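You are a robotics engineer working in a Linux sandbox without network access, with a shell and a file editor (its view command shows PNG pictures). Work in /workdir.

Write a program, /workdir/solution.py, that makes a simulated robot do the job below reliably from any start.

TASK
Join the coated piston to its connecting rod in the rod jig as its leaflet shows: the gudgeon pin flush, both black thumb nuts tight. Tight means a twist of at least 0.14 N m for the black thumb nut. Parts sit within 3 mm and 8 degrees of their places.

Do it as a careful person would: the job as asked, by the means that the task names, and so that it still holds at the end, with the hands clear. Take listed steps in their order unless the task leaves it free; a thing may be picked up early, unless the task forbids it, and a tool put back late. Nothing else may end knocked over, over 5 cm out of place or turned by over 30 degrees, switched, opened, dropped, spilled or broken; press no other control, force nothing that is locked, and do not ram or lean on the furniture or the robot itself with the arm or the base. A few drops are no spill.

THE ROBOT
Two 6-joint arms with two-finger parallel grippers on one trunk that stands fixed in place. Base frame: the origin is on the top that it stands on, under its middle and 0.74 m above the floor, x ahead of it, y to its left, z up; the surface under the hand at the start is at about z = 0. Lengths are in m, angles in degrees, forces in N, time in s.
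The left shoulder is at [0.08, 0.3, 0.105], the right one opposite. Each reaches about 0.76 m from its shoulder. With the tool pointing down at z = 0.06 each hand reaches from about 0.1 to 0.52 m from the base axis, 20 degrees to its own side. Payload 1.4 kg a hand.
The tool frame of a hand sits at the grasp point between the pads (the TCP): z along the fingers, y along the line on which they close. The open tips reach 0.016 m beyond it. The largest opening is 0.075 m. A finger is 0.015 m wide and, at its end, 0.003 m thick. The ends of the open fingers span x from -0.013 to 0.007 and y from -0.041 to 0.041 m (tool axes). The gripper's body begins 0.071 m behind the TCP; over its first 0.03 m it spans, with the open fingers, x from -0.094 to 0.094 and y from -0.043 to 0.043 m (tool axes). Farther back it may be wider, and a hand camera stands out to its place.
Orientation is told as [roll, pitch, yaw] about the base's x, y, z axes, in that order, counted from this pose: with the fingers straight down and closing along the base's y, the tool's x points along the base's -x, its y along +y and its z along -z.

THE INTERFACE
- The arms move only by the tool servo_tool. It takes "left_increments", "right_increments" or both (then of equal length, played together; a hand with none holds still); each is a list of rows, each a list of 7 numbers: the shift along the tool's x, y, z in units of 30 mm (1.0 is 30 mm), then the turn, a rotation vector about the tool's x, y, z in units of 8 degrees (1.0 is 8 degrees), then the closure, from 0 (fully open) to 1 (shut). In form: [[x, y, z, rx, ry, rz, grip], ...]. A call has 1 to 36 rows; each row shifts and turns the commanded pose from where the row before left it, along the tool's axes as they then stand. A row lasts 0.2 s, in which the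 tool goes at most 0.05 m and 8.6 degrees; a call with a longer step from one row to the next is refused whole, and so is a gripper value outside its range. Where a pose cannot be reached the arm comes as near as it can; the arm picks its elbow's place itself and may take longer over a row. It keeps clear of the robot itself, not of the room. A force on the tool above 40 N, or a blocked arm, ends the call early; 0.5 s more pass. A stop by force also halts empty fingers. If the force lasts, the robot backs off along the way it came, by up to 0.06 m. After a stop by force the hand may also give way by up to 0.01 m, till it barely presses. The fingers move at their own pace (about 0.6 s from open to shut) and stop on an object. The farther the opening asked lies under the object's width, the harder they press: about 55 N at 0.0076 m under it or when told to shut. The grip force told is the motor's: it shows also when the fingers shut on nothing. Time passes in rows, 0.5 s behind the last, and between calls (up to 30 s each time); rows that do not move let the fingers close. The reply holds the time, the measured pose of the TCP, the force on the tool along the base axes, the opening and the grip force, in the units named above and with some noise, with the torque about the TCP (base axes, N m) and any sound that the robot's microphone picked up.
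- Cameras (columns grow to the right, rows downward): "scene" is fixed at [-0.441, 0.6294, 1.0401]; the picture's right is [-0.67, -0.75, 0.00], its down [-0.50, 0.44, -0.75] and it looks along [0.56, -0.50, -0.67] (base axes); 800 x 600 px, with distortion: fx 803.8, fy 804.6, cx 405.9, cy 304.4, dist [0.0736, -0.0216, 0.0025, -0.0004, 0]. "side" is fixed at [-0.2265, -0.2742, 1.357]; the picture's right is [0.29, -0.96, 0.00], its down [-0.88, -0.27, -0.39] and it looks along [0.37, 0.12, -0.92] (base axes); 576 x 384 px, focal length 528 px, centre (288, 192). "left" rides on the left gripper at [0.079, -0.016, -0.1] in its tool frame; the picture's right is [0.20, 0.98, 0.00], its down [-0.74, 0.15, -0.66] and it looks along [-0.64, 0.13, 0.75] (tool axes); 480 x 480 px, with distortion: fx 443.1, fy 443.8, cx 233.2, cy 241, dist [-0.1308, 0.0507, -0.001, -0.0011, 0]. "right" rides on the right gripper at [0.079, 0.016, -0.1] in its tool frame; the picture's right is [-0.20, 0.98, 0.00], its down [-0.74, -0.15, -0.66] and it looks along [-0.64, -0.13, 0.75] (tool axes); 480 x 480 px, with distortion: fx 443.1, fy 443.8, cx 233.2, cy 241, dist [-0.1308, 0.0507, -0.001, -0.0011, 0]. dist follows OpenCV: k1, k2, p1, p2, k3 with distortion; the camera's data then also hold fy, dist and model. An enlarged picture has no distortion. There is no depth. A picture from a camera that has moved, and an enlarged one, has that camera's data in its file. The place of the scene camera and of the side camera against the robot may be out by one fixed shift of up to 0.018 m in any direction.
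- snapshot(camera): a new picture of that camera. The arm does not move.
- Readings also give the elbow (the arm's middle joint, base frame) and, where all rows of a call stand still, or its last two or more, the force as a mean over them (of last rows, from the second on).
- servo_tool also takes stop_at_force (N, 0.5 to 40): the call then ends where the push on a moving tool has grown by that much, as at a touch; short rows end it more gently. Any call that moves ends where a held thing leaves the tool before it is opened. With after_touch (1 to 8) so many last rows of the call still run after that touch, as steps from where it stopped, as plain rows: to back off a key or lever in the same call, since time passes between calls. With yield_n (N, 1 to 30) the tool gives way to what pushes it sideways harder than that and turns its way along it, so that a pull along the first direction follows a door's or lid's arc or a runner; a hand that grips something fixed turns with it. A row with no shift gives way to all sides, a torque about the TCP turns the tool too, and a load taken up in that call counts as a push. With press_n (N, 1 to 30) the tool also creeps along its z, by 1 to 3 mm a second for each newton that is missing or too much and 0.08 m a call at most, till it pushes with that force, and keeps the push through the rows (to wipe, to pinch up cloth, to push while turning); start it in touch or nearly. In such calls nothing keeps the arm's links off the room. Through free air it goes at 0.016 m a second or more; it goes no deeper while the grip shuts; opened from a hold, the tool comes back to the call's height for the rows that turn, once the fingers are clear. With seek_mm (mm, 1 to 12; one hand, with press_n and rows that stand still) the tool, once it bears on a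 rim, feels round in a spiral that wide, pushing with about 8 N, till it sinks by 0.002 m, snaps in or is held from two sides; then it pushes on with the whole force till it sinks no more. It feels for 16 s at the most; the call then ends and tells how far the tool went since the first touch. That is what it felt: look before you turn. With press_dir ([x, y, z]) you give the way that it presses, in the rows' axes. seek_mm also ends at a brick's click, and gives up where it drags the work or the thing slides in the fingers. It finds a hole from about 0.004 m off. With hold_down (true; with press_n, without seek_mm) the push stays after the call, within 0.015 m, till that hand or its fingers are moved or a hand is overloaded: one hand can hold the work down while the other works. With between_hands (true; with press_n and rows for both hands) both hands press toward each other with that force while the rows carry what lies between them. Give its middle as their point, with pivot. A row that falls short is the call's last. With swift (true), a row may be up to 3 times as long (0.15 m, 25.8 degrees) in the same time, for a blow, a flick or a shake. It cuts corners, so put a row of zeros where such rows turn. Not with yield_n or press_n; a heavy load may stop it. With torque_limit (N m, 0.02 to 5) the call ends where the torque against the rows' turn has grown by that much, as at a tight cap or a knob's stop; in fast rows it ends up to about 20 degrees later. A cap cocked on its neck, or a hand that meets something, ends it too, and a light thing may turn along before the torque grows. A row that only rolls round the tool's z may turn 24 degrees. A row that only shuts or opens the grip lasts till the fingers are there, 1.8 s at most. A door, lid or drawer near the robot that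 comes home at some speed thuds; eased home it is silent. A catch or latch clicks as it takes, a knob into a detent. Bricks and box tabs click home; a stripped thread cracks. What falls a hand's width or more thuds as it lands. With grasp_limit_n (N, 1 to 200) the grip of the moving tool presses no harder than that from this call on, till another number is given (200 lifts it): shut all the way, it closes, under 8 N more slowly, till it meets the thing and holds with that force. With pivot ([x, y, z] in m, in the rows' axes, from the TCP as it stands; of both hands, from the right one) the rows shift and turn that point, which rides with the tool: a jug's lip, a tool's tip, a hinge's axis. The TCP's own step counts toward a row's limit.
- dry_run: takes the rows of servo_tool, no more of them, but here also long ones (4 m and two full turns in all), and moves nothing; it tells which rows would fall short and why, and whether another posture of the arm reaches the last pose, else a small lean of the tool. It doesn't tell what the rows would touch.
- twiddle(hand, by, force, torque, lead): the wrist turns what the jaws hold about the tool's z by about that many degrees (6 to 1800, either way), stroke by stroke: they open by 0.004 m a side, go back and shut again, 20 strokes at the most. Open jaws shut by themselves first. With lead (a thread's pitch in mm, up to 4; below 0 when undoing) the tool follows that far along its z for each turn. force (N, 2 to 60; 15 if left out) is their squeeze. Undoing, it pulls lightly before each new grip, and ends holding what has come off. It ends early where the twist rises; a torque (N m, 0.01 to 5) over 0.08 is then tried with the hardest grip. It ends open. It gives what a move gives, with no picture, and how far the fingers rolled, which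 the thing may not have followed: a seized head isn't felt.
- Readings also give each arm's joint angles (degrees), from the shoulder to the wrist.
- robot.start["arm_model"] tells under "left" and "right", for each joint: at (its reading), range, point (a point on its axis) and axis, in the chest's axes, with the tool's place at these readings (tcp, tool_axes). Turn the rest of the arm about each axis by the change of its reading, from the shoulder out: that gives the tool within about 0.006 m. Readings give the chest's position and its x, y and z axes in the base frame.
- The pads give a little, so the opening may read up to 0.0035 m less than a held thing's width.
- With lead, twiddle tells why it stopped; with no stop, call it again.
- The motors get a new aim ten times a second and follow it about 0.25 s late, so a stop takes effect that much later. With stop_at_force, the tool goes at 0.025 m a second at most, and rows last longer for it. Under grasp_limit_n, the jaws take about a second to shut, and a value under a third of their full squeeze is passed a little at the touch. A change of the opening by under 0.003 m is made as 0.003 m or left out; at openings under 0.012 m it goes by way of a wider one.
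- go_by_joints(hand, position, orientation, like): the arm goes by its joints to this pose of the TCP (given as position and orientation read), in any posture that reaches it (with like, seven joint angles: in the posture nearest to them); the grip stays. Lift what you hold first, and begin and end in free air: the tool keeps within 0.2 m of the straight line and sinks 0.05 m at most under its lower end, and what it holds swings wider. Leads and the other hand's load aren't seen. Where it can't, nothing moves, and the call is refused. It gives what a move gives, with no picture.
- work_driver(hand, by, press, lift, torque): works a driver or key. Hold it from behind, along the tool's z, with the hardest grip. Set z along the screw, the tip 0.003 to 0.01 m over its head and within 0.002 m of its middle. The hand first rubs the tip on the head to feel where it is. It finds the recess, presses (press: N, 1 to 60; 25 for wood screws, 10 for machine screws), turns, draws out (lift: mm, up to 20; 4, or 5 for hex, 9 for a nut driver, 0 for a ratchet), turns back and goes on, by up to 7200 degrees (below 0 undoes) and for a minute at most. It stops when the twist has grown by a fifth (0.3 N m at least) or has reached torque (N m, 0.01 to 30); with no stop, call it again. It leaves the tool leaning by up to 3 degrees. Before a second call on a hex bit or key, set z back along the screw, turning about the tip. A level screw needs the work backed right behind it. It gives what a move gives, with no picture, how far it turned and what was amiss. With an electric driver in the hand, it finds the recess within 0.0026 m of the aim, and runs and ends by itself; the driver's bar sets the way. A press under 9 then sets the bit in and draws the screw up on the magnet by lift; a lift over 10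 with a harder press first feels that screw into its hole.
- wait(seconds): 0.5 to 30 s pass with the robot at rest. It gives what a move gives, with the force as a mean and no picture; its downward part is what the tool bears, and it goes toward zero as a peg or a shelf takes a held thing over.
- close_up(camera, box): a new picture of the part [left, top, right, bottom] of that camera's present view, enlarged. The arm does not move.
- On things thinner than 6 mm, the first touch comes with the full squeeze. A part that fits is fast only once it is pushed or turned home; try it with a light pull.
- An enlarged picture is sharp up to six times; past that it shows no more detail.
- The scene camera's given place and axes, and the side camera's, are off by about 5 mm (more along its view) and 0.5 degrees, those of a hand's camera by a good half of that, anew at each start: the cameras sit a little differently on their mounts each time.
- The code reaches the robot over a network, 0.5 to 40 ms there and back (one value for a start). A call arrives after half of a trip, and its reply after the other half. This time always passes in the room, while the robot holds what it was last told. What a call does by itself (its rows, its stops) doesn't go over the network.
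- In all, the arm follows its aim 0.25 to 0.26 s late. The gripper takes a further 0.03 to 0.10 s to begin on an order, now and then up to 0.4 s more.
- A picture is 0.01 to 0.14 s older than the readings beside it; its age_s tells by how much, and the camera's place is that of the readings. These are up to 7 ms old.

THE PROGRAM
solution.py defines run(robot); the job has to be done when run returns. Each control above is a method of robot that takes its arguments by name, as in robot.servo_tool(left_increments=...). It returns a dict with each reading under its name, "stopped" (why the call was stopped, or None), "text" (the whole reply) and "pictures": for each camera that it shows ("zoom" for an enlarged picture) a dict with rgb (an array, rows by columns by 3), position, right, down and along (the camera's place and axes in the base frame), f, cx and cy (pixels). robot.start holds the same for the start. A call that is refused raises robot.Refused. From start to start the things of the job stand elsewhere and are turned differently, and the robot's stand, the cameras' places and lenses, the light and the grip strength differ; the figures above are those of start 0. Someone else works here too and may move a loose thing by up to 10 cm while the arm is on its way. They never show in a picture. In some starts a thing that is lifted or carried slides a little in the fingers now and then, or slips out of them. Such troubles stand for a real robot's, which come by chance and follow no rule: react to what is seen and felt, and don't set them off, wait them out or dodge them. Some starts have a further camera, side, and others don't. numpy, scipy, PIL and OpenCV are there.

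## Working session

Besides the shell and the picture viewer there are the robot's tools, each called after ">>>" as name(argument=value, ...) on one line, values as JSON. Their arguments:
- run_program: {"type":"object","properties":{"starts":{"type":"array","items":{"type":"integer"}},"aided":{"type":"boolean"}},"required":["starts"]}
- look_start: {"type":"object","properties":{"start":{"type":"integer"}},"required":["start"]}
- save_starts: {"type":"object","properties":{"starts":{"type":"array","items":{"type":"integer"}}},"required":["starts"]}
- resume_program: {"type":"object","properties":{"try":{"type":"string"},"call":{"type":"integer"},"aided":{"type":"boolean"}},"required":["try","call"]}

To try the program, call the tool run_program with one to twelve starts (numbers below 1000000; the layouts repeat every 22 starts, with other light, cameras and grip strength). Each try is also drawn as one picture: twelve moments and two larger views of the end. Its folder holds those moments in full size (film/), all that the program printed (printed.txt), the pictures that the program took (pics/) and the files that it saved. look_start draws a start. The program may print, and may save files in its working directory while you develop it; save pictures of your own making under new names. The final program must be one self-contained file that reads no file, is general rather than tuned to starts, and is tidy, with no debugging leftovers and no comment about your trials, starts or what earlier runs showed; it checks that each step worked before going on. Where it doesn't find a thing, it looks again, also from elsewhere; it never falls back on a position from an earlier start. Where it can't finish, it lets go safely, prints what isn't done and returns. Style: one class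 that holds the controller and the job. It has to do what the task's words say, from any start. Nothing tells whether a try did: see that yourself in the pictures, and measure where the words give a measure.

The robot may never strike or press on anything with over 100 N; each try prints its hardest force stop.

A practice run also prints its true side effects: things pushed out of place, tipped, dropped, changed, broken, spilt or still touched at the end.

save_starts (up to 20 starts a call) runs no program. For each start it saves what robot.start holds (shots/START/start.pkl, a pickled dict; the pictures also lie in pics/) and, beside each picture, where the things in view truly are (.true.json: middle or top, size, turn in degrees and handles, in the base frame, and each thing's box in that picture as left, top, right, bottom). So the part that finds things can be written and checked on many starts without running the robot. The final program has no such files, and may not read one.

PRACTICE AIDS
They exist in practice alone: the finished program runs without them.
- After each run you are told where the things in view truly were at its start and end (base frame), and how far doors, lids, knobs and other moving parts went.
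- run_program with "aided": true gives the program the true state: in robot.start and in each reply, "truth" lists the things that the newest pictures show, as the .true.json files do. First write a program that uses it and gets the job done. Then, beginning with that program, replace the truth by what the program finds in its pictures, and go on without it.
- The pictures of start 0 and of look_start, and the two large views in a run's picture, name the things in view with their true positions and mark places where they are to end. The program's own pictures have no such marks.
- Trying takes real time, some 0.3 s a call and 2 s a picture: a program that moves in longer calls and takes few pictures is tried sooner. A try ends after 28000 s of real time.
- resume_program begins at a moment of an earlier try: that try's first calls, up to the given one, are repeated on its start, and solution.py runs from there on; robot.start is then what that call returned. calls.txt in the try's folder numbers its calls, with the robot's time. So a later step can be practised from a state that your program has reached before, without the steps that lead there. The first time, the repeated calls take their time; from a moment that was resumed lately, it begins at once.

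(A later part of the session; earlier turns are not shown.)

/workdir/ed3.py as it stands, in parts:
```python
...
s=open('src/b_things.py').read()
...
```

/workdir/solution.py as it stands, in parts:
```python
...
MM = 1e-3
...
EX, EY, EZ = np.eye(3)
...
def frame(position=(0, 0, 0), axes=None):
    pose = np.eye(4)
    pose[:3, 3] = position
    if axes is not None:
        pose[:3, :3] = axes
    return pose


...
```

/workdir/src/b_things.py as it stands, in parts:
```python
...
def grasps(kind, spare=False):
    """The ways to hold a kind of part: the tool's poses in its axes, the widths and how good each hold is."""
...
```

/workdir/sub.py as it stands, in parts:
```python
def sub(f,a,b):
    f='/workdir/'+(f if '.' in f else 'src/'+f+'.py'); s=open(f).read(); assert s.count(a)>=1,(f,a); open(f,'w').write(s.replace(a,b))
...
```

```bash
cd /workdir && sed -n 330,711p src/i_hands.py; cat src/j_job.py src/z_run.py
```

```text
        found = self.watch(part, [hand, OTHER[hand]])
        arm.misses = 0 if found else arm.misses + (found is not None)
        if arm.misses > 2:
            raise Trouble('the %s was lost from sight' % part.kind)

    def steer(self, hand, step, gate, gap, nudge=np.zeros(3)):
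        """The tool's goal for a gap, nudged aside where the fit is close, and where the gate's point is now."""
        aside = self.jig.pose[:3, :3] @ (nudge * gate.fit[:3] * (gate.fit[:3] < 0.75 * MM))
        return frame(aside) @ self.aim(hand, step, gap, gate.mate), carry(self.arms[hand].load.pose, gate.point)

    def inward(self, step):
        return -self.jig.pose[:3, :3] @ step.way

    def line_up(self, hand, step, gate, level, free, slack=1.0, nudge=np.zeros(3)):
        """Brings the held part to a level, its gap short of its place, and lines it up there as well as the arm can.

        Where a part sticks that is no longer in free air, it is eased off and pushed on harder, a little aside."""
        def off(gap, tolerance):
            return np.linalg.norm(self.error(hand, *self.steer(hand, step, gate, gap, nudge), tolerance))

        part, force, wiggle, tries = self.arms[hand].load, SHOVE, 0, 0
        loose = np.maximum(gate.fit, spread(1.2, 1.2)) if free else 2 * gate.fit
        for _ in range(25):
            gap = self.gap(part, step, gate)
            tries += abs(gap - level) < HOVER
            if off(level, slack * gate.fit) < 1.4 or tries > (7 if free else 3) or force > HARDEST_SHOVE:
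                return
            if (gap < gate.contact or not free) and off(gap, np.maximum(2 * loose, spread(5, 5))) > 1:
                raise Trouble('the %s has jammed' % step.name)
            if free and off(gap, loose) > 2.5 and gap > level + 3 * MM:
                self.settle(hand, *self.steer(hand, step, gate, gap), loose)
            elif free and gap > level + 6 * MM:
                self.shift(hand, self.aim(hand, step, max(gap - 0.03, level + 0.3 * (gap - level)), gate.mate), 3 * MM)
            else:
                goal = self.steer(hand, step, gate, max(level, gap - 4 * MM), nudge + wiggle)
                tolerance, wiggle = slack * gate.fit if gap < level + 4 * MM else loose, 0
                if not self.advance(hand, *goal, tolerance, free, self.inward(step), force * (not free)):
                    force, wiggle = force + SHOVE, NUDGES[force // SHOVE] * (not free)
                    self.settle(hand, *self.steer(hand, step, gate, gap + HOVER, nudge + wiggle), gate.fit, False, 8)
            self.follow(hand, not free)
            self.check_hold(hand, step)

    def thread(self, hand, step, gate, free):
        """Lines the held part up at a gate and leads it through; where it lands on the rim, tries again a little aside."""
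        part = self.arms[hand].load
        for nudge in NUDGES:
            self.line_up(hand, step, gate, gate.contact + HOVER, free, nudge=nudge)
            if self.gap(part, step, gate) > gate.contact + 3 * HOVER:
                break
            for force in [0] if free else [0, 2 * SHOVE]:
                goal = self.steer(hand, step, gate, gate.contact - 2 * ENTERED, nudge)
                self.advance(hand, *goal, 1.4 * gate.fit, False, self.inward(step), force)
                self.follow(hand, True)
                if self.gap(part, step, gate) < gate.contact - ENTERED:
                    return
            self.check_hold(hand, step)
        raise Trouble('the %s did not go in' % step.name)

    def approach(self, hand, step, gate, free):
        """Brings the held part near a gate, and sights it there from two sides."""
        self.watch_gate(hand, step, gate)
        if self.gap(self.arms[hand].load, step, gate) > gate.contact + 4 * HOVER:
            self.line_up(hand, step, gate, gate.contact + 3 * HOVER, free, 2.5)
        self.watch_gate(hand, step, gate)
        self.check_hold(hand, step)

    def set_in(self, hand, step):
        """Leads the held part through its gates and lets it go."""
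        part = self.arms[hand].load
        for gate in step.gates:
            self.approach(hand, step, gate, gate is step.gates[0])
            self.thread(hand, step, gate, gate is step.gates[0])
        self.line_up(hand, step, gate, step.drop, False, 2)
        if self.gap(part, step, gate) > step.drop + 2 * HOVER:
            raise Trouble('the %s did not go home' % step.name)
        if GUIDES.get(part.kind) == 'rod':
            self.line_up(hand, step, CENTRING, step.drop, False)
        self.release(hand, step.back)
        self.jostle_mates(0.8)
        if step.way[2]:
            part.pose = frame(EZ * (THREAD_START * (part.kind == 'nut') - self.gap(part, step, gate))) @ part.pose

    def sits(self, part, step, gap=0.0):
        """Tells whether a part is in its place, or a gap short of it, as far as is known."""
        limits = np.where(step.gates[-1].fit > 5 * DEG, np.pi, spread(2, 4))
        return np.abs(self.scales(limits) @ gap_at(part.pose[:3, 3], part.pose, self.seat(step, gap))).max() < 1

    def confirm(self, part, step):
        """Checks that a part sits in its place; in doubt, from other sides too."""
        if not (self.watch(part) and self.sits(part, step)) and not (self.inspect(part, step.gates[-1]) and self.sits(part, step)):
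            raise Trouble('the %s does not sit right' % step.name)
        part.place, self.placed[step.name], spot = step.place, part, part.pose[:3, 3]
        self.jostle(part, 0)
        part.pose[:3, 3] = spot
        self.watch(part)

    # ------------------------------------------------------------ the pin

    def post_gauger(self, hand, tools, step):
        """Brings the other hand's camera to where it sees all of its own end of the pin's bore, aslant."""
        worker, seat = self.stand_ins(hand, tools), self.seat(step)
        outward = seat[:3, 1] * (1 if hand == 'right' else -1)
        end, screens = seat[:3, 3] + 26 * MM * outward, worker[0] + [(each.shape, each.pose) for each in self.placed.values()]

        def cost(eye):
            view = imagined_view(eye, end, 0.1)
            rim = carry(inverse(view.pose), end + 12 * MM * CIRCLE @ seat[:3, :3].T)
            covered = hidden(view, rim, front_triangles(view, screens)).mean()
            return abs(angle_between(eye - end, outward) - 52) + 100 * (covered + np.linalg.norm(eye - end))

        return self.post(OTHER[hand], end, sum(worker, []), cost)

    def gauge(self, hand, part, step):
        """Finds where a nearly flush pin is in its bore, from its dark hole; tells whether a hand's camera showed that."""
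        view, seat = self.enlarge(hand, part, self.mates(part)), self.seat(step)
        eye, gaps = carry(inverse(seat), view.pose[:3, 3]), np.linspace(-4.5, 4.5, 91) * MM
        ends = gaps[:, None, None] * step.way + np.sign(eye[1]) * PIN_END * MM * EY
        hole, face = (tones_at(view, carry(seat, ends + radius * MM * CIRCLE)) for radius in (3.8, 5.5))
        contrasts = (face - hole).mean(1)
        if contrasts.max() < max(0.4, 1.2 * contrasts[0], 1.2 * contrasts[-1]) or not 30 < angle_between(np.abs(eye), EY) < 72:
            return False
        part.pose = self.seat(step, gaps[np.argmax(contrasts)])
        self.unsettle(part, 0.3, 0.5, anew=True)
        return True

    def level(self, hand, step, stance):
        """The gap that the pin has if it touches the fingertips."""
        return (self.seat(step) - self.tool(hand) @ inverse(stance))[:3, 3] @ self.inward(step)

    def push(self, hand, part, step, stance):
        """Drives the pin before the fingertips; tells whether it came nearly flush."""
        gap, force = self.gap(part, step, PUSH_GATE), SHOVE
        for _ in range(15):
            self.watch(self.placed['piston'])
            level = self.level(hand, step, stance)
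            if level < NEARLY_FLUSH + MM or force > HARDEST_SHOVE:
                break
            free, tips = level > gap + 6 * MM, (self.tool(hand) @ inverse(stance))[:3, 3]
            goal = self.seat(step, max(NEARLY_FLUSH, gap + 3 * MM if free else level - 4 * MM)) @ stance
            if not self.advance(hand, goal, tips, 2 * PUSH_GATE.fit, free, self.inward(step), force * (not free)):
                force += SHOVE
            gap = min(gap, self.level(hand, step, stance))
            part.pose = self.seat(step, gap)
            self.jostle_mates()
        return level < NEARLY_FLUSH + MM

    def tap(self, hand, part, step, stance):
        """Drives the pin on pulse by pulse, till the other hand sees its far end come flush."""
        for _ in range(30):
            self.jostle_mates()
            seen, level = self.gauge(OTHER[hand], part, step), self.level(hand, step, stance)
            gap = self.gap(part, step, PUSH_GATE) if seen else level - 0.3 * MM
            astray = np.linalg.norm(self.error(hand, self.seat(step, level) @ stance, part.pose[:3, 3], 4 * PUSH_GATE.fit)) > 1.5
            if gap < FLUSH / 2 or level < -3 * MM or astray:
                break
            goal = self.seat(step, level - np.clip(max(gap, level - 2.5 * MM) / 2, 0.5 * MM, 1.5 * MM))
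            self.settle(hand, goal @ stance, goal[:3, 3], spread((2, 0.25, 2), (2, 5, 6)), tries=1)
            part.pose = self.seat(step, min(gap, level))

    def find_pin(self, part, step):
        """Sights the pin in its bore, or gauges it if it is nearly flush; tells whether it was there."""
        if abs(self.gap(part, step, PUSH_GATE)) > 4 * MM:
            found = self.watch(part)
        else:
            found = any(self.post_gauger(hand, [], step) and self.gauge(OTHER[hand], part, step) for hand in HANDS)
        self.unsettle(part, [0, 1.5 * (not found), 0], 0, self.jig.pose[:3, :3])
        return found or self.inspect(part, PUSH_GATE)

    def push_home(self, part, ways):
        """Pushes the pin in, from whichever side it stands out, till it is flush."""
        for tolerance in np.linspace(FLUSH, 2 * FLUSH, 7):
            if not self.find_pin(part, ways[0]):
                raise Trouble('the pin was lost from sight')
            gap, step = max(((self.gap(part, step, PUSH_GATE), step) for step in ways), key=lambda each: each[0])
            if gap < tolerance:
                return
            stop = self.jig_stop(step, 3.5 * MM)
            stop.move, stop.back, stop.gap = stop.move * (gap + 0.012) / step.run, 0, 0
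            plan = self.open_up(part, pushes(), [stop])
            if not plan:
                break
            hand, stance = plan.hand, plan.tools[0]
            tools = [self.seat(step, level) @ stance for level in (0, gap + 0.012)]
            self.park(OTHER[hand])
            self.go(hand, backed(tools[1], 0.02))
            self.set_grip(hand, PUSH_OPENING)
            self.shift(hand, tools[1])
            self.post_gauger(hand, tools, step)
            if self.push(hand, part, step, stance):
                self.tap(hand, part, step, stance)
            self.shift(hand, tools[1], 3 * MM, False)
        raise Trouble('the pin could not be pushed flush')

    # ------------------------------------------------------------ the nuts

    def plan_stroke(self, part, step):
        """The hand with the longest stroke for a nut on its stud, and the tool's poses along it in the axes of the nut's seat."""
        options, rolls = [], np.array([turned(EZ, -angle) for angle in range(0, 360, 6)])
        for hand, obstacles in self.surroundings(part).items():
            for grasp, merit in zip(NUT_GRASPS.tools, NUT_GRASPS.merits):
                stop = Record(move=EZ * (THREAD_START + 3 * MM), back=0)
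                free = np.isfinite(self.rate(hand, self.seat(step) @ rolls @ grasp, stop, NUT_OPENING, obstacles, MM))
                for first in np.flatnonzero(free & ~np.roll(free, 1)):
                    count = np.argmin(np.roll(free, -first))
                    options.append((count + 4 * merit, hand, np.roll(rolls, -first, axis=0)[1:count - 1] @ grasp))
        options = [option for option in options if len(option[2]) > 5]
        if not options:
            raise Trouble('the %s cannot be turned' % step.name)
        return max(options, key=lambda option: option[0])[1:]

    def turn_nut(self, hand, tools):
        """Takes a nut, turns it through the tool's poses and lets go; tells whether it got tight on the way."""
        arm = self.arms[hand]
        self.set_grip(hand, 0, grasp_limit_n=NUT_SQUEEZE)
        held = abs(arm.opening - 19 * MM) < 3 * MM
        tight = held and not self.glide(hand, backward(arm.base, tools[1:]), False, torque_limit=TIGHT)
        tight = tight and 'torque' in str(self.readings['stopped']) and abs(arm.opening - 19 * MM) < 3 * MM
        self.set_grip(hand, NUT_OPENING)
        if not held:
            raise Trouble('the nut is not between the fingers')
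        return tight

    def straddle(self, hand, part, step, stroke):
        """Brings the open fingers down round a nut, at a pose of its stroke that can be reached from above."""
        def poses(height):
            return self.seat(step, self.gap(part, step, step.gates[0]) + height) @ stroke

        margins = self.margin(hand, backward(self.arms[hand].base, poses(OVER_NUT)))
        entry = np.argmax(np.minimum(margins, 3) + np.abs(poses(0)[:, :3, 1] @ self.jig.pose[:3, 1]))
        self.park(OTHER[hand])
        self.set_grip(hand, NUT_OPENING)
        self.go(hand, poses(OVER_NUT)[entry])
        self.post_watcher(hand, poses(0)[::3], part, part.pose, step.gates[0])
        self.watch(part)
        self.settle(hand, poses(OVER_NUT)[entry], part.pose[:3, 3], spread(1.5, 2))
        self.shift(hand, poses(3 * MM)[entry], 3 * MM, False)
        return poses(0)

    def screw_down(self, part, step):
        """Turns a nut down its stud till it is seated and has stopped two strokes in a row by its twist.

        Each stroke is aimed between the stud and the stud's place in the jig, which keeps the rod upright."""
        hand, stroke = self.plan_stroke(part, step)
        arm, gate, lifted, stops = self.arms[hand], step.gates[0], frame(EZ * 3 * MM), 0
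        tools = self.straddle(hand, part, step, stroke)
        for _ in range(STROKES):
            here = np.argmax(tools[:, :3, 0] @ self.tool(hand)[:3, 0])
            self.glide_afresh(hand, backward(arm.base, np.r_[lifted @ tools[here:0:-1], tools[:1]]))
            self.jostle_mates()
            self.unsettle(part, [0.3, 0.3, 0.6], 0.5)
            self.watch(part)
            gap = self.gap(part, step, gate)
            if not self.entered(part, step):
                break
            seat = self.seat(step, gap, 'jig')
            seat[:3, 3] += (self.seat(step, gap) - seat)[:3, 3] * [0.5, 0.5, 1]
            tools = seat @ stroke
            self.settle(hand, tools[0], carry(seat, part.shape.middle), spread(1.2, 1.5), False, 8)
            if np.linalg.norm((tools[0] - self.tool(hand))[:3, 3]) > 6 * MM:
                raise Trouble('the hand was held up at the %s' % step.name)
            stops = stops + 1 if self.turn_nut(hand, tools) and gap < 1.5 * MM else 0
            if stops == 2:
                return self.shift(hand, lifted @ self.tool(hand), 3 * MM, False)
        raise Trouble('the %s did not get tight' % step.name)

    # ------------------------------------------------------------ the steps

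    def loose(self, kind=None):
        return [part for part in self.parts if kind in (None, part.kind) and part.place is None and part.pose is not None]

    def plan_pick(self, parts, goals):
        """A plan to take one of some parts to a goal, or else by way of the table, or None."""
        plans = [self.plan(part, self.table_stop(part.pose), goals, self.surroundings(part)) for part in parts]
        for part in parts:
            start = self.table_stop(part.pose)
            if not any(plans) and self.open_up(part, grasps(part.kind, True), [start]):
                plans = [self.plan(part, start, goals, self.surroundings(part)) or self.plan_relay(part, start, goals)]
        return max(filter(None, plans), key=lambda plan: plan.rating, default=None)

    def fetch(self, ways):
        """Takes a part for a step in a hold that it can be set in with: one that lies in the jig, or the right way up."""
        kind, goals = ways[0].kind, [self.jig_stop(step, step.drop) for step in ways]
        if any(part.kind == kind for part in self.missing()):
            raise Trouble('a %s was not found' % kind)
        merits = [3 * self.in_jig(part) + nearest_up(kind, [ways[0].place], part.pose)[2] for part in self.loose(kind)]
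        parts = [part for part, merit in zip(self.loose(kind), merits) if merit > max(merits) - 0.5]
        if self.open_up(parts[0], setting_grasps(kind), goals):
            for plan in islice(iter(lambda: self.plan_pick(parts, goals), None), LEGS):
                self.pick(plan)
                if plan.stops[1].step:
                    return plan
                self.put_down(plan.hand, plan.stops[1].pose)
        raise Trouble('no way was found to take the %s' % ways[0].name)

    def in_jig(self, part, pose=None):
        x, y, z = carry(inverse(self.jig.pose) @ (part.pose if pose is None else pose), part.shape.middle)
        return abs(x) < 0.045 and abs(y) < 0.03 + 0.05 * (z > 0.035)

    def entered(self, part, step):
        """Tells whether a part is in its place, or, if it is the pin or a nut, on its way there."""
        gap = self.gap(part, step, step.gates[-1])
        if part.kind == 'nut':
            return gap < STUD_GATE.contact and np.linalg.norm(part.pose[:3, 3] - self.seat(step, max(gap, 0))[:3, 3]) < 4 * MM
        return self.sits(part, step, np.clip(gap, 0, 40 * MM) * (part.kind == 'pin'))

    def attempt(self, ways):
        begun = [(part, step) for part, step in product(self.loose(ways[0].kind), ways) if self.entered(part, step)]
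        if begun:
            part, step = begun[0]
            self.errand = Record(part=part, stops=[], tools=[])
        else:
            plan = self.fetch(ways)
            part, step = plan.part, plan.stops[1].step
            self.carry_to(plan.hand, self.seat(step, step.run))
            self.set_in(plan.hand, step)
        if part.kind == 'pin':
            self.push_home(part, ways)
        if part.kind == 'nut':
            self.screw_down(part, step)
        self.confirm(part, step)

    def empty_hands(self):
        """Puts back what a hand still holds, with the other one out of its way, and parks both."""
        for hand in sorted(HANDS, key=lambda hand: self.arms[hand].load is not None):
            arm = self.arms[hand]
            if arm.load and self.holds(hand):
                step = self.errand.stops[1].step
                if step and self.in_jig(arm.load):
                    out = self.seat(step, step.run) - self.seat(step, self.gap(arm.load, step, step.gates[-1]))
                    self.shift(hand, frame(out[:3, 3]) @ self.tool(hand), 3 * MM, False)
                self.park(OTHER[hand])
                self.lay_down(hand)
            elif arm.load:
                self.release(hand)
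            elif self.clearance(hand, self.joints(hand)[None], self.obstacles(hand), arm.opening)[0] < 5 * MM:
                self.shift(hand, backed(self.tool(hand), BACK_OFF), 3 * MM, False)
            self.park(hand)
        for hand in HANDS:
            self.park(hand)

    def shows_at(self, part, pose, step):
        """Tells whether a part can be seen at about some pose in the jig; if not, it counts as missing."""
        part.pose = pose
        self.unsettle(part, 2, 3, anew=True)
        if not self.inspect(part, step.gates[-1]):
            part.pose = None
        for hand in HANDS:
            self.park(hand)
        return part.pose is not None

    def regroup(self, ways):
        """After a mishap: empties the hands and finds the part that was being handled anew.

        It is looked for where it was last, then on the table, and then in its place, into which it may have fallen."""
        self.empty_hands()
        errand = self.errand
        if not errand or errand.part.place is not None:
            return self.recover()
        for stop, tool in zip(errand.stops, errand.tools):
            self.arms[errand.hand].failures.append(stop.pose @ tool)
        part, last = errand.part, errand.last if errand.part.pose is None else errand.part.pose
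        self.errand = Record(part=part, last=last, stops=[], tools=[])
        inside, part.pose = self.in_jig(part, last), None
        if not (inside and self.shows_at(part, last, ways[0])):
            self.recover(last[:3, 3])
        if inside and part.pose is None and part.kind != 'pin':
            self.shows_at(part, self.seat(ways[0]), ways[0])

    def do(self, ways):
        """Carries out a step, starting afresh where something goes wrong; tells whether it is done."""
        self.errand = None
        for arm in self.arms.values():
            arm.failures = []
        for attempt in range(ATTEMPTS):
            try:
                if attempt:
                    self.regroup(ways)
                self.attempt(ways)
                return True
            except self.mishaps as trouble:
                print('At the %s: %s.' % (ways[0].name, trouble))
        return False

    def go_over(self, ways):
        """Looks again at a step that is done, and mends it if later work has disturbed it; tells whether it holds."""
        part = self.placed.pop(ways[0].name)
        self.jostle(part, 0.5)
        part.place = None
        self.inspect(part, ways[0].gates[-1])
        return self.do(ways)

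    def let_go(self):
        for _ in range(ATTEMPTS):
            try:
                return self.empty_hands()
            except self.mishaps as trouble:
                print('In letting go: %s.' % trouble)

    def run(self):
        """Carries out the leaflet's steps in order, then goes over the first nut and the pin once more."""
        steps = {ways[0].name: ways for ways in STEPS}
        tasks = [(self.do, ways) for ways in STEPS] + [(self.go_over, steps[name]) for name in ('near nut', 'gudgeon pin')]
        try:
            self.survey()
            while tasks and tasks[0][0](tasks[0][1]):
                tasks.pop(0)
        except self.mishaps as trouble:
            print('Giving up: %s.' % trouble)
        self.let_go()
        left = dict.fromkeys(ways[0].name for _, ways in tasks)
        print('Not done: %s.' % ', '.join(left) if left else 'The piston is on its rod: the pin is flush and both nuts are tight.')


def run(robot):
    PistonJob(robot).run()
```

```bash
cd /workdir && sed -n 60,261p src/b_things.py
```

```text
    piston=piston_mesh(),
    rod=rod_mesh(),
    pin=mesh(lathe([(4.6, -PIN_END), (6.85, -PIN_END), (8, -22.8), (8, 22.8), (6.85, PIN_END), (4.6, PIN_END)], axis='y'),
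             gloss=2.5),
    shell=mesh(lathe(flanged(13.8, 16.45, 19.5, 8.4, 10.4), axis='y', arc=(180, 360))),
    spool=mesh(lathe(flanged(0, 13.6, 16.05, 11.1, 15.25), axis='y')),
    cap=cap_mesh(),
    nut=mesh(lathe([(2.8, 0), (5.05, 0), (5.05, 8.65), (9.95, 8.65), (9.95, 18.55), (9.1, 19.6), (2.8, 19.6)])))

UPRIGHT, OVERTURNED, ON_FACE = np.eye(4), turned(EY, 180), turned(EX, 90)
ON_EDGE, ON_SKIRT = turned(EY, 65), [ON_FACE @ turned(EZ, roll) for roll in range(0, 180, 30)]
FLAT, LEANING = np.array([0.01, 0.01, 0.01, 0.03, 0.03, 0.2]), np.array([0.01, 0.01, 0.01, 0.2, 0.2, 0.2])

# The turns that leave a part the same.
TWO_WAYS = np.array([UPRIGHT, turned(EZ, 180)])
ROUND_Z = np.array([turned(EZ, angle) for angle in range(0, 360, 15)])
ROUND_Y = np.array([way @ turned(EY, angle) for way in TWO_WAYS for angle in range(0, 360, 10)])

# For each kind of part: its colour, its symmetry, the turns that it usually and rarely lies in, how flat it lies, its
# weight and the squeeze that it is held with (N), its play when in place, and where it can be held: a point (mm), the
# fingers' line and the width.
KINDS = dict(
    cup=Record(colour='red', alike=ROUND_Z, rests=[UPRIGHT], rare=[OVERTURNED, ON_FACE], slack=FLAT, weight=0.1, squeeze=10,
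               play=spread((0.3, 0.3, 0.2), (0.15, 0.15, 1)), grips=[((0, 0, 12), EY, 58.5)]),
    piston=Record(colour='grey', alike=TWO_WAYS, rests=[UPRIGHT], rare=[OVERTURNED, *ON_SKIRT], slack=FLAT, weight=1.2, squeeze=50,
                  play=spread((0.8, 0.8, 0.3), (0.2, 0.2, 3)),
                  grips=[((0, 0, 41.6), (x, 1, 0), 51.5) for x in (-0.42, -0.33, 0.33, 0.42)]),
    rod=Record(colour='grey', alike=TWO_WAYS, rests=[ON_FACE], rare=[ON_EDGE], slack=FLAT, weight=2.1, squeeze=50,
               play=spread((0.7, 0.9, 0.4), (1, 0.6, 1.5)),
               grips=[((0, 0, z), EX, 23) for z in (30, 36, 41.5)] + [((0, 0, 91), EX, 61.5)]),
    pin=Record(colour='white', alike=ROUND_Y, rests=[UPRIGHT], rare=[ON_FACE], slack=LEANING, weight=0.5, squeeze=40,
               play=spread((0.8, 1.5, 0.4), (0.6, 1, 2)), grips=[((0, 18, 0), EX, 16)]),
    shell=Record(colour='copper', alike=TWO_WAYS, rests=[UPRIGHT, OVERTURNED], rare=[ON_FACE], slack=LEANING, weight=0.1,
                 squeeze=14, play=spread((0.6, 1.2, 0.5), (1.5, 3, 2)),
                 grips=[((x, 0, z), EY, 21) for x, z in ((0, -18), (9, -15), (15.5, -7))]),
    spool=Record(colour='white', alike=ROUND_Y, rests=[UPRIGHT], rare=[ON_FACE], slack=LEANING, weight=0.3, squeeze=14,
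                 play=spread((0.6, 1.3, 0.5), (1.5, 1, 2)), grips=[((0, 0, 0), EY, 30.5)]),
    cap=Record(colour='grey', alike=TWO_WAYS, rests=[UPRIGHT], rare=[OVERTURNED, ON_FACE], slack=FLAT, weight=1.1, squeeze=35,
               play=spread((0.7, 1.2, 0.5), (1.5, 0.8, 1.5)), grips=[((x, 0, z), EY, 16) for x, z in ((0, 21), (28, 11))]),
    nut=Record(colour='black', alike=ROUND_Z, rests=[UPRIGHT], rare=[OVERTURNED, ON_FACE], slack=LEANING, weight=0.1,
               squeeze=20, play=spread((0.8, 1.2, 0.7), (1.5, 1.5, 1)), grips=[((0, 0, 14), EY, 20)]))
# Poorer grips, for moving a part on the table when it is hemmed in or has fallen over.
SPARE_GRIPS = dict(cup=[((0, 0, 4), EY, 58.5)], rod=[((24, 0, 67), EY, 15.5)], pin=[((0, 0, 0), EY, 49)],
                   piston=[((0, 0, z), rest[0, :3], 51.5) for z in (5, 30, 41.6) for rest in ON_SKIRT],
                   shell=[((0, 9.4, -0.5), EX, 39)], spool=[((0, 13, 0), EX, 32)],
                   cap=[((25.5, y, z), EX, 23) for y in (-4, 0, 4) for z in (2, 5)])
# How many degrees from a rest, and if need be how many mm above the table, a part may be let go.
LEANS = dict(cup=14, piston=20, rod=14, pin=20, shell=20, spool=20, cap=18, nut=13)
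FALLS = dict(shell=(0, 8), cap=(0, 6))
PARTS = ('cup', 'piston', 'rod', 'shell', 'shell', 'spool', 'cap', 'pin', 'nut', 'nut')


def gate(mate, contact, lead, millimetres, degrees):
    return Record(mate=mate, contact=contact * MM, lead=lead * MM, fit=spread(millimetres, degrees))


def step(name, kind, place, run, gates, drop=1, ways=(EZ,), back=BACK_OFF):
    return [Record(name=name, kind=kind, place=place, way=way, run=run * MM, drop=drop * MM, back=back,
                   gates=[Record(point=-each.lead * way @ place[:3, :3], **vars(each)) for each in gates]) for way in ways]


def above(height, aside=0):
    return frame((aside * MM, 0, height * MM))


# The leaflet's steps, each with its ways. A part's place is given in the jig's axes. It comes in along a way (the run,
# mm) and is let go the drop (mm) short of its place. At a gate, so many mm short of its place, it meets a close fit with
# a mate: there a point that leads it by so many mm has to be lined up within so many mm and degrees, in the jig's axes.
CUP_SEAT = PLATE + 0.4
SMALL_END = CUP_SEAT + CUP_FLOOR + BORE
BIG_END = SMALL_END + ROD_LENGTH
STUD_GATE = gate('rod', STUD_LENGTH - CAP_BLOCK, 0, (0.4, 0.4, 0.8), (2, 2, 6))
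STEPS = [step('cup', 'cup', above(CUP_SEAT), 101, [gate('jig', 2.7, 0, (0.4, 0.4, 0.8), (0.8, 0.8, 6))], 0.3),
         step('piston', 'piston', above(CUP_SEAT + CUP_FLOOR), 99, [gate('cup', 11.5, 0, (0.5, 0.5, 0.8), 0.9)]),
         step('rod', 'rod', above(SMALL_END), 50,
              [gate('piston', 22.7, 11, (1.2, 0.4, 0.8), 1.1), gate('jig', 10.3, -52, (0.4, 0.7, 0.8), 0.8),
               gate('piston', 3.3, 11, (2.5, 0.35, 0.8), (1, 1.5, 2))]),
         step('gudgeon pin', 'pin', above(SMALL_END), 65,
              [gate('piston', 48.2, PIN_END, (0.6, 1, 0.6), (0.9, 6, 0.9))], 20, (EY, -EY)),
         step('lower shell', 'shell', above(BIG_END - 0.5), 56, [gate('rod', 10.8, 10, (1, 0.3, 0.8), (1, 1.5, 0.7))]),
         step('journal', 'spool', above(BIG_END - 1), 52, [gate('lower shell', 8.8, 0, (1, 0.35, 0.8), (0.9, 6, 0.9))]),
         step('upper shell', 'shell', above(BIG_END - 0.4) @ OVERTURNED, 38,
              [gate('journal', 8, 0, (1, 0.35, 0.8), (1, 1.5, 0.9))], 4),
         step('cap', 'cap', above(BIG_END), 42,
              [gate('rod', STUD_LENGTH, 0, (0.35, 0.35, 0.8), (0.8, 0.6, 0.5)),
               gate('upper shell', 8.7, 0, (0.8, 0.35, 0.8), (1.2, 1, 1))], 4),
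         step('near nut', 'nut', above(BIG_END + CAP_BLOCK, -STUD), 23, [STUD_GATE], 7, back=6 * MM),
         step('far nut', 'nut', above(BIG_END + CAP_BLOCK, STUD), 23, [STUD_GATE], 7, back=6 * MM)]

# The mates that tell only where they are, and whose turn they share. The bearing's parts are centred on the rod before
# they are let go, so that their plays don't add up.
GUIDES = dict(cup='jig', shell='rod', spool='rod')
CENTRING = Record(mate='rod', contact=0, point=np.zeros(3), fit=spread((2, 0.25, 2), (2, 6, 2)))
PUSH_GATE = Record(mate='piston', point=np.zeros(3), fit=spread((1, 0.4, 1), (0.8, 2, 3)))
FLUSH, NEARLY_FLUSH, PUSH_OPENING = 0.7 * MM, 5.5 * MM, 13 * MM
CIRCLE = np.array([turned(EY, angle)[:3, 0] for angle in range(0, 360, 9)])
SHOVE, HARDEST_SHOVE = 2, 10
NUT_OPENING, OVER_NUT, THREAD_START = 30 * MM, 18 * MM, 5 * MM
NUT_SQUEEZE, STROKES, TIGHT = 35, 40, 0.25
ATTEMPTS, LEGS = 9, 5
HOVER, ENTERED = 1.5 * MM, 1.2 * MM
NUDGES = [np.array(signs) * size for size in (1.5, 3)
          for signs in ((0, 0, 0), (0, 0, 0), (1, 1, 1), (-1, -1, -1), (1, -1, -1), (-1, 1, 1))]


def on_table(shape, turn, spot=(0, 0), height=0.0):
    """The pose of a shape that lies in some turn with its middle over a spot."""
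    middle = carry(turn, shape.middle)
    return frame((spot[0] - middle[0], spot[1] - middle[1], height - carry(turn, shape.points)[:, 2].min())) @ turn


def nearest_up(kind, rests, pose):
    """Of the directions of a part that point up in some rests, the one that does so most nearly in a pose."""
    ups = np.concatenate([(rest @ KINDS[kind].alike)[:, 2, :3] for rest in rests]) @ pose[:3, :3].T
    return ups[np.argmax(ups[:, 2])]


def lies_as_usual(kind, pose):
    return nearest_up(kind, KINDS[kind].rests, pose)[2] > 0.8


def tipped(kind, pose, rests, most):
    """A part's pose on the table, tipped toward the nearest of some rests by some degrees at most."""
    shape, up = SHAPES[kind], nearest_up(kind, rests, pose)
    turn = turned(np.cross(up, EZ) / (np.hypot(*up[:2]) + 1e-9), min(angle_between(up, EZ), most))
    return on_table(shape, turn @ frame(axes=pose[:3, :3]), carry(pose, shape.middle), carry(pose, shape.points)[:, 2].min())


def release_pose(kind, pose, former):
    """How a part that lay in a former pose is let go so that it tips into a pose. A shell rolls off its tip."""
    if kind == 'shell' and pose[2, 2] > 0.9 and former[2, 2] < -0.9:
        return on_table(SHAPES[kind], frame(axes=pose[:3, :3]) @ turned(EY, 98), pose[:2, 3])
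    return tipped(kind, pose, [former], LEANS[kind])


def pinch_width(shape, tool, width):
    """The opening at which the fingers, opened round a width, meet a shape, with 1.5 mm to spare round them."""
    x, y, z = carry(inverse(tool), cloud(shape, 2 * MM)).T
    depth, back, front, _, _, outer = (np.array(FINGER)[::-1] * MM).T
    inside = np.min([x - np.interp(z, depth, back), np.interp(z, depth, front) - x, depth[-1] - z,
                     width / 2 + 2 * PICK_GAP + np.interp(z, depth, outer) - np.abs(y)], axis=0)
    return 2 * np.abs(y[inside > -1.5 * MM]).max() if z.min() > -0.055 else np.inf


@cache
def grasps(kind, spare=False):
    """The ways to hold a kind of part: the tool's poses in its axes, the widths and how good each hold is."""
    found, tried = [], set()
    grips = [(*grip, 0) for grip in KINDS[kind].grips] + [(*grip, 4) for grip in SPARE_GRIPS.get(kind, []) * spare]
    for (point, line, width, penalty), side in product(grips, (1, -1)):
        y = side * unit(np.array(line, float))
        level = frame(np.array(point) * MM, np.c_[np.cross(y, -EZ), y, -EZ])
        for tilt in range(0, 360, 5):
            centred = level @ turned(EY, tilt)
            alike = [tuple(each.ravel()) for each in (KINDS[kind].alike @ centred).round(4)]
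            if alike[0] in tried:
                continue
            tried.update(alike)
            for bite, back in product((2.3, 3.8, 5.3, 7.3, 11), (0, 2.5)):
                tool = centred @ frame((back * MM, 0, (bite - FINGER[0][0]) * MM))
                pinch = pinch_width(SHAPES[kind], tool, width * MM)
                if pinch < (width + 3) * MM:
                    merit = np.interp(bite, (2, 5, 11), (2, 6, 7)) + 0.05 * back * (bite - 4) - penalty
                    found.append((tool, pinch, merit))
    return Record(**dict(zip(('tools', 'widths', 'merits'), map(np.array, zip(*found)))))


def nut_grasp(tilt):
    """The tool's pose in a nut's axes, with the fingers on all of its knurl and tilted about the line between them."""
    return frame((0, 0, 14 * MM), DOWN) @ turned(EY, tilt) @ frame((4 * MM, 0, (6 - FINGER[0][0]) * MM))


NUT_TILTS = np.arange(-25, 26, 5)
NUT_GRASPS = Record(tools=np.array([nut_grasp(tilt) for tilt in NUT_TILTS]), widths=np.full(len(NUT_TILTS), 20 * MM),
                    merits=6 - np.abs(NUT_TILTS) / 10)


def setting_grasps(kind):
    return NUT_GRASPS if kind == 'nut' else grasps(kind)


@cache
def pushes():
    """The ways in which the fingertips can stand against the pin's end, astride its hole, in the form of grasps."""
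    tips, found = body_points(hand_bodies(np.eye(4), PUSH_OPENING)[:2], MM), []
    for slant, side in product(range(0, 75, 5), (90, -90)):
        tool = turned(EX, 90 + slant) @ turned(EZ, side)
        _, y, z = carry(tool, tips).T
        found.append((frame((0, PIN_END * MM - y.min(), -z[y < y.min() + 0.3 * MM].mean())) @ tool, PUSH_OPENING, 6 - slant / 30))
    return Record(**dict(zip(('tools', 'widths', 'merits'), map(np.array, zip(*found)))))


# What else stands on the bench: the leaflet and the tray, and in the jig's axes the trolley, the wall and other work.
LEAFLET = mesh(prism([(0, 0), (147, 258), (149, 258), (2, 0)], -206, 206))
LEAFLET_ROOM = mesh(prism([(-8, 0), (139, 262), (155, 262), (8, 0)], -213, 213))
TRAY_HEIGHT = 7
TRAY = mesh(block(-35.2, 35.2, -100.6, 100.6, 0, TRAY_HEIGHT))
FURNITURE = mesh(block(-400, 380, -700, -345, -20, 155), block(-60, 90, -530, -450, 0, 205),
                 block(-450, -310, -560, -420, 0, 420), block(370, 380, -600, 750, 0, 600),
                 block(-130, 175, 345, 600, 0, 50), prism([(175, 0), (370, 0), (323, 260)], 350, 750))
LEAFLET_ZONE = mesh(prism([(175, 0), (370, 0), (323, 260)], -350, 350))
WORK_AREA = mesh(block(-280, 290, -345, 335, 0, 45))
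```

```bash
cd /workdir && sleep 200; cat o43a.txt o43b.txt; cat t98.py
```

```text
29:7 cup r17, piston r19, rod l17, pin r18, push l9, push r9, shell r19, spool r19, shell r14, cap r19, nut r18, nut r18 45s
29:2 cup r17, piston r20, rod~ r17, rod l17, pin r18, push l9, push r9, shell r19, spool r22, shell r12, cap r20, nut r18, nut r18 56s
29:16 cup r17, piston r20, rod~ r16, rod l17, pin r16, push l9, push r9, shell r17, spool r22, shell r14, cap r18, nut r18, nut r18 39s
29:12 cup r17, piston r20, rod l15, pin r17, push l9, push r9, shell r19, spool r20, shell r12, cap r19, nut r18, nut r17 43s
29:4 cup r17, piston l20, rod~ l18, rod l17, pin r19, push l9, push r9, shell r19, spool r19, shell r13, cap r19, nut r18, nut r17 47s
29:11 cup r17, piston~ l22, piston l20, rod~ l18, rod l17, pin l19, push l9, push r9, shell r19, spool r20, shell r13, cap r19, nut r17, nut r15 64s
from off import *
solution.LOG=open('/dev/null','w')
for x in sys.argv[1:]:
    run,st=map(int,x.split(':')); j=ck(run,st,'survey'); j.errand=None; rng=np.random.default_rng(st)
    for a in j.arms.values(): a.read=PARKED.copy()
    def pick(p): out.append('%s%s%.0f[%s]'%('' if p.stops[1].step else '~',p.hand[0],p.rating,','.join('%d'%angle_between((s.pose@g)[:3,2],-EZ) for s,g in zip(p.stops,p.tools)))+('^' if not p.stops[1].step and carry(p.stops[1].pose,p.part.shape.points)[:,2].min()>.004 else '')); j.arms[p.hand].load=None; j.errand=p
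    def put_down(h,pose):
        q=j.errand.part; R=KINDS[q.kind].rests+KINDS[q.kind].rare
        if q.kind=='shell' and abs(pose[2,1])<.3 and pose[2,2]>-.45: R=[UPRIGHT]
        T=tipped(q.kind,pose,R,180); q.pose=on_table(q.shape,frame(axes=T[:3,:3]),carry(T,q.shape.middle))
    j.pick=pick; j.put_down=put_down
    for ways in STEPS:
        kind=ways[0].kind; K=KINDS[kind]; parts=sorted(j.loose(kind),key=lambda p:-nearest_up(kind,[ways[0].place],p.pose)[2]); q=parts[0]
        rests=[r for r in K.rests+K.rare[:2] if nearest_up(kind,[ways[0].place],r)[2]<.9 and not(kind=='rod' and r is ON_FACE)]
        for n,r in enumerate(rests if os.environ.get('K',kind).count(kind) else []):
            out=[]; t0=time.time(); keep=[(p,p.pose) for p in parts[1:]]
            for p,_ in keep: p.place=1
            q.pose=next(j.free_poses(q,[r]))
            try: j.fetch(ways)
            except Trouble as e: out.append('!!'+str(e))
            for p,_ in keep: p.place=None
            print(x,ways[0].name,'up %.1f'%nearest_up(kind,[ways[0].place],r)[2],' '.join(out),'%.0fs'%(time.time()-t0),flush=True)
        q.pose=j.seat(ways[0]); q.place=ways[0].place; j.placed[ways[0].name]=q
```

```bash
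cd /workdir && sed -n 1,58p src/b_things.py; grep -n "PICK_GAP\|^ROOMS\|WIDEST =" src/[a-h]*.py | head; grep -n "def set_grip" -A12 src/f_move.py; cat o43a.txt o43b.txt | tail -2
```

```text
# ---------------------------------------------------------------- the things of the job

PLATE, CUP_FLOOR, BORE, ROD_LENGTH, CAP_BLOCK = 8.4, 2.25, 29.35, 73.35, 15.7
STUD, STUD_LENGTH, PIN_END = 28.0, 29.3, 24.3


def jig_mesh():
    solids = [block(-74.35, 74.35, -59.45, 59.45, 0, PLATE), tube(29.4, 33.9, PLATE, PLATE + 3.1, sides=48)]
    for a in (1, -1):
        solids.append(block(a * 37.8, a * 48.75, -13.35, 13.35, PLATE, PLATE + 93.75))
        for b in (1, -1):
            lip = [(8.45, 76.2), (13.35, 76.2), (13.35, 94.15), (10.75, 94.15), (8.45, 90.1)]
            solids += [prism([(b * y, PLATE + z) for y, z in lip], a * 33.05, a * 37.8, 'x'),
                       tube(2, 4.9, PLATE, PLATE + 2, at=(a * 62.85, b * 47.85, 0), sides=16)]
    return mesh(*solids)


def piston_mesh():
    profile = [(0, 0), *((25.8, z) for z in (0, 18.25, 20.5, 38.45, 41.15, 45.7)), (23.8, 45.7), (21, 40), (21, 8), (0, 8)]
    points, faces = lathe(profile, sides=48)
    flat = np.isin(np.arange(len(points)) % len(profile), (3, 4))
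    points[flat, 1] = np.clip(points[flat, 1], -23.85 * MM, 23.85 * MM)
    solids = [(points, faces)]
    solids += [tube(24.8, 25.82, *groove, sides=48) for groove in ((6.4, 7.8), (11.2, 12.35), (15.45, 17.15))]
    for a in (1, -1):
        solids += [block(-12.7, 12.7, a * 8.25, a * 19.8, 8, 40.45),
                   tube(0, 8.4, a * 8.2, a * 23.9, axis='y', at=(0, 0, BORE))]
    return mesh(*solids)


def rod_mesh():
    solids = [tube(8.55, 11.6, -7.65, 7.65, axis='y'), prism([(-5.75, 9.9), (5.75, 9.9), (11, 52.5), (-11, 52.5)], -1, 1),
              tube(16.65, 23, -7.85, 7.85, axis='y', at=(0, 0, ROD_LENGTH), arc=(180, 360))]
    for a in (1, -1):
        solids += [prism([(a * 6.75, 8.4), (a * 12.05, 52.5), (a * 9.05, 52.5), (a * 3.85, 9.4)], -5.65, 5.65),
                   block(a * 17.45, a * 36.65, -7.7, 7.7, ROD_LENGTH - 21.4, ROD_LENGTH - 0.05),
                   tube(0, 2.5, ROD_LENGTH - 1, ROD_LENGTH + STUD_LENGTH, at=(a * STUD, 0, 0), sides=16)]
    return mesh(*solids)


def cap_mesh():
    solids = [tube(16.85, 22.3, -7.9, 7.9, axis='y', arc=(0, 180))]
    for a in (1, -1):
        solids += [block(a * 20.5, a * 36.9, -7.75, 7.75, 0.05, CAP_BLOCK),
                   tube(0, 3.05, 1, CAP_BLOCK + 0.05, at=(a * STUD, 0, 0), sides=16)]
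    return mesh(*solids)


def flanged(inner, outer, rim, inside, outside):
    return [(inner, -outside), (rim, -outside), (rim, -inside), (outer, -inside),
            (outer, inside), (rim, inside), (rim, outside), (inner, outside)]


JIG = jig_mesh()
POSTS = mesh(block(33, 50, -14, 14, 0, 104), block(-50, -33, -14, 14, 0, 104))
SHAPES = dict(
src/b_arm.py:7:WIDEST = 0.075
src/b_arm.py:29:BACK_OFF, LIFT, PICK_GAP, RELEASE_GAP = np.array([45, 40, 5, 3]) * MM
src/b_arm.py:30:ROOMS = np.array([2, 1.2, 0.7]) * MM
src/b_things.py:200:                     width / 2 + 2 * PICK_GAP + np.interp(z, depth, outer) - np.abs(y)], axis=0)
185:    def set_grip(self, hand, opening, **options):
186-        arm = self.arms[hand]
187-        self.anchor(hand)
188-        arm.grip = float(np.clip(1 - opening / WIDEST, 0, 1))
189-        self.play(hand, [arm.command] * 3, **options)
190-
191-    # ------------------------------------------------------------ keeping clear
192-
193-    def bodies(self, hand):
194-        arm = self.arms[hand]
195-        return arm_bodies(hand, arm.base, self.joints(hand), arm.opening)
196-
197-    def trunk(self):
29:11 cup r17, piston~ l22, piston l20, rod~ l18, rod l17, pin l19, push l9, push r9, shell r19, spool r20, shell r13, cap r19, nut r17, nut r15 64s
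29:14 spool~ r20, cup r17, piston l19, rod~ l17, rod l17, pin r16, push l9, push r9, shell r19, spool r22, shell r14, cap r19, nut r18, nut r17 109s
```

```bash
cd /workdir && python - <<'E'
from sub import *
sub('src/b_things.py',"cap=[((25.5, y, z), EX, 23) for y in (-4, 0, 4) for z in (2, 5)])","cap=[((0, 7.9, 18.5), EZ, 7.5)])")
sub('src/b_things.py',"""        level = frame(np.array(point) * MM, np.c_[np.cross(y, -EZ), y, -EZ])""","""        z = -EY if y[2] else -EZ
        level = frame(np.array(point) * MM, np.c_[np.cross(y, z), y, z])""")
sub('src/b_things.py',"cap=18, nut=13)","cap=26, nut=13)")
E
./build.sh dev8.py; python - <<'E'
from solution import *
g=grasps('cap',True); s=np.abs(g.tools[:,2,1])>.9
print(len(g.tools), s.sum(), g.widths[s].round(4)[:10], g.merits[s][:10])
E
K="cap" timeout 500 python t98.py 29:7; cat o43b.txt | tail -1
```

```text
2150 74 [0.01 0.01 0.01 0.01 0.01 0.01 0.01 0.01 0.01 0.01] [-1.81  0.37 -1.81 -1.6   0.4   2.05  2.38 -1.6   0.4   2.05]
29:7 cap up -1.0 ~r20[0,0] ~r17[0,64]^ ~l13[5,64] r18[15,15] 61s
29:7 cap up 0.0 ~l14[15,64] r19[20,20] 5s
29:15 cup r17, piston r20, rod~ r16, rod l17, pin r18, push l9, push r9, shell r19, spool r22, shell r14, cap r19, nut r18, nut r18 39s
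```

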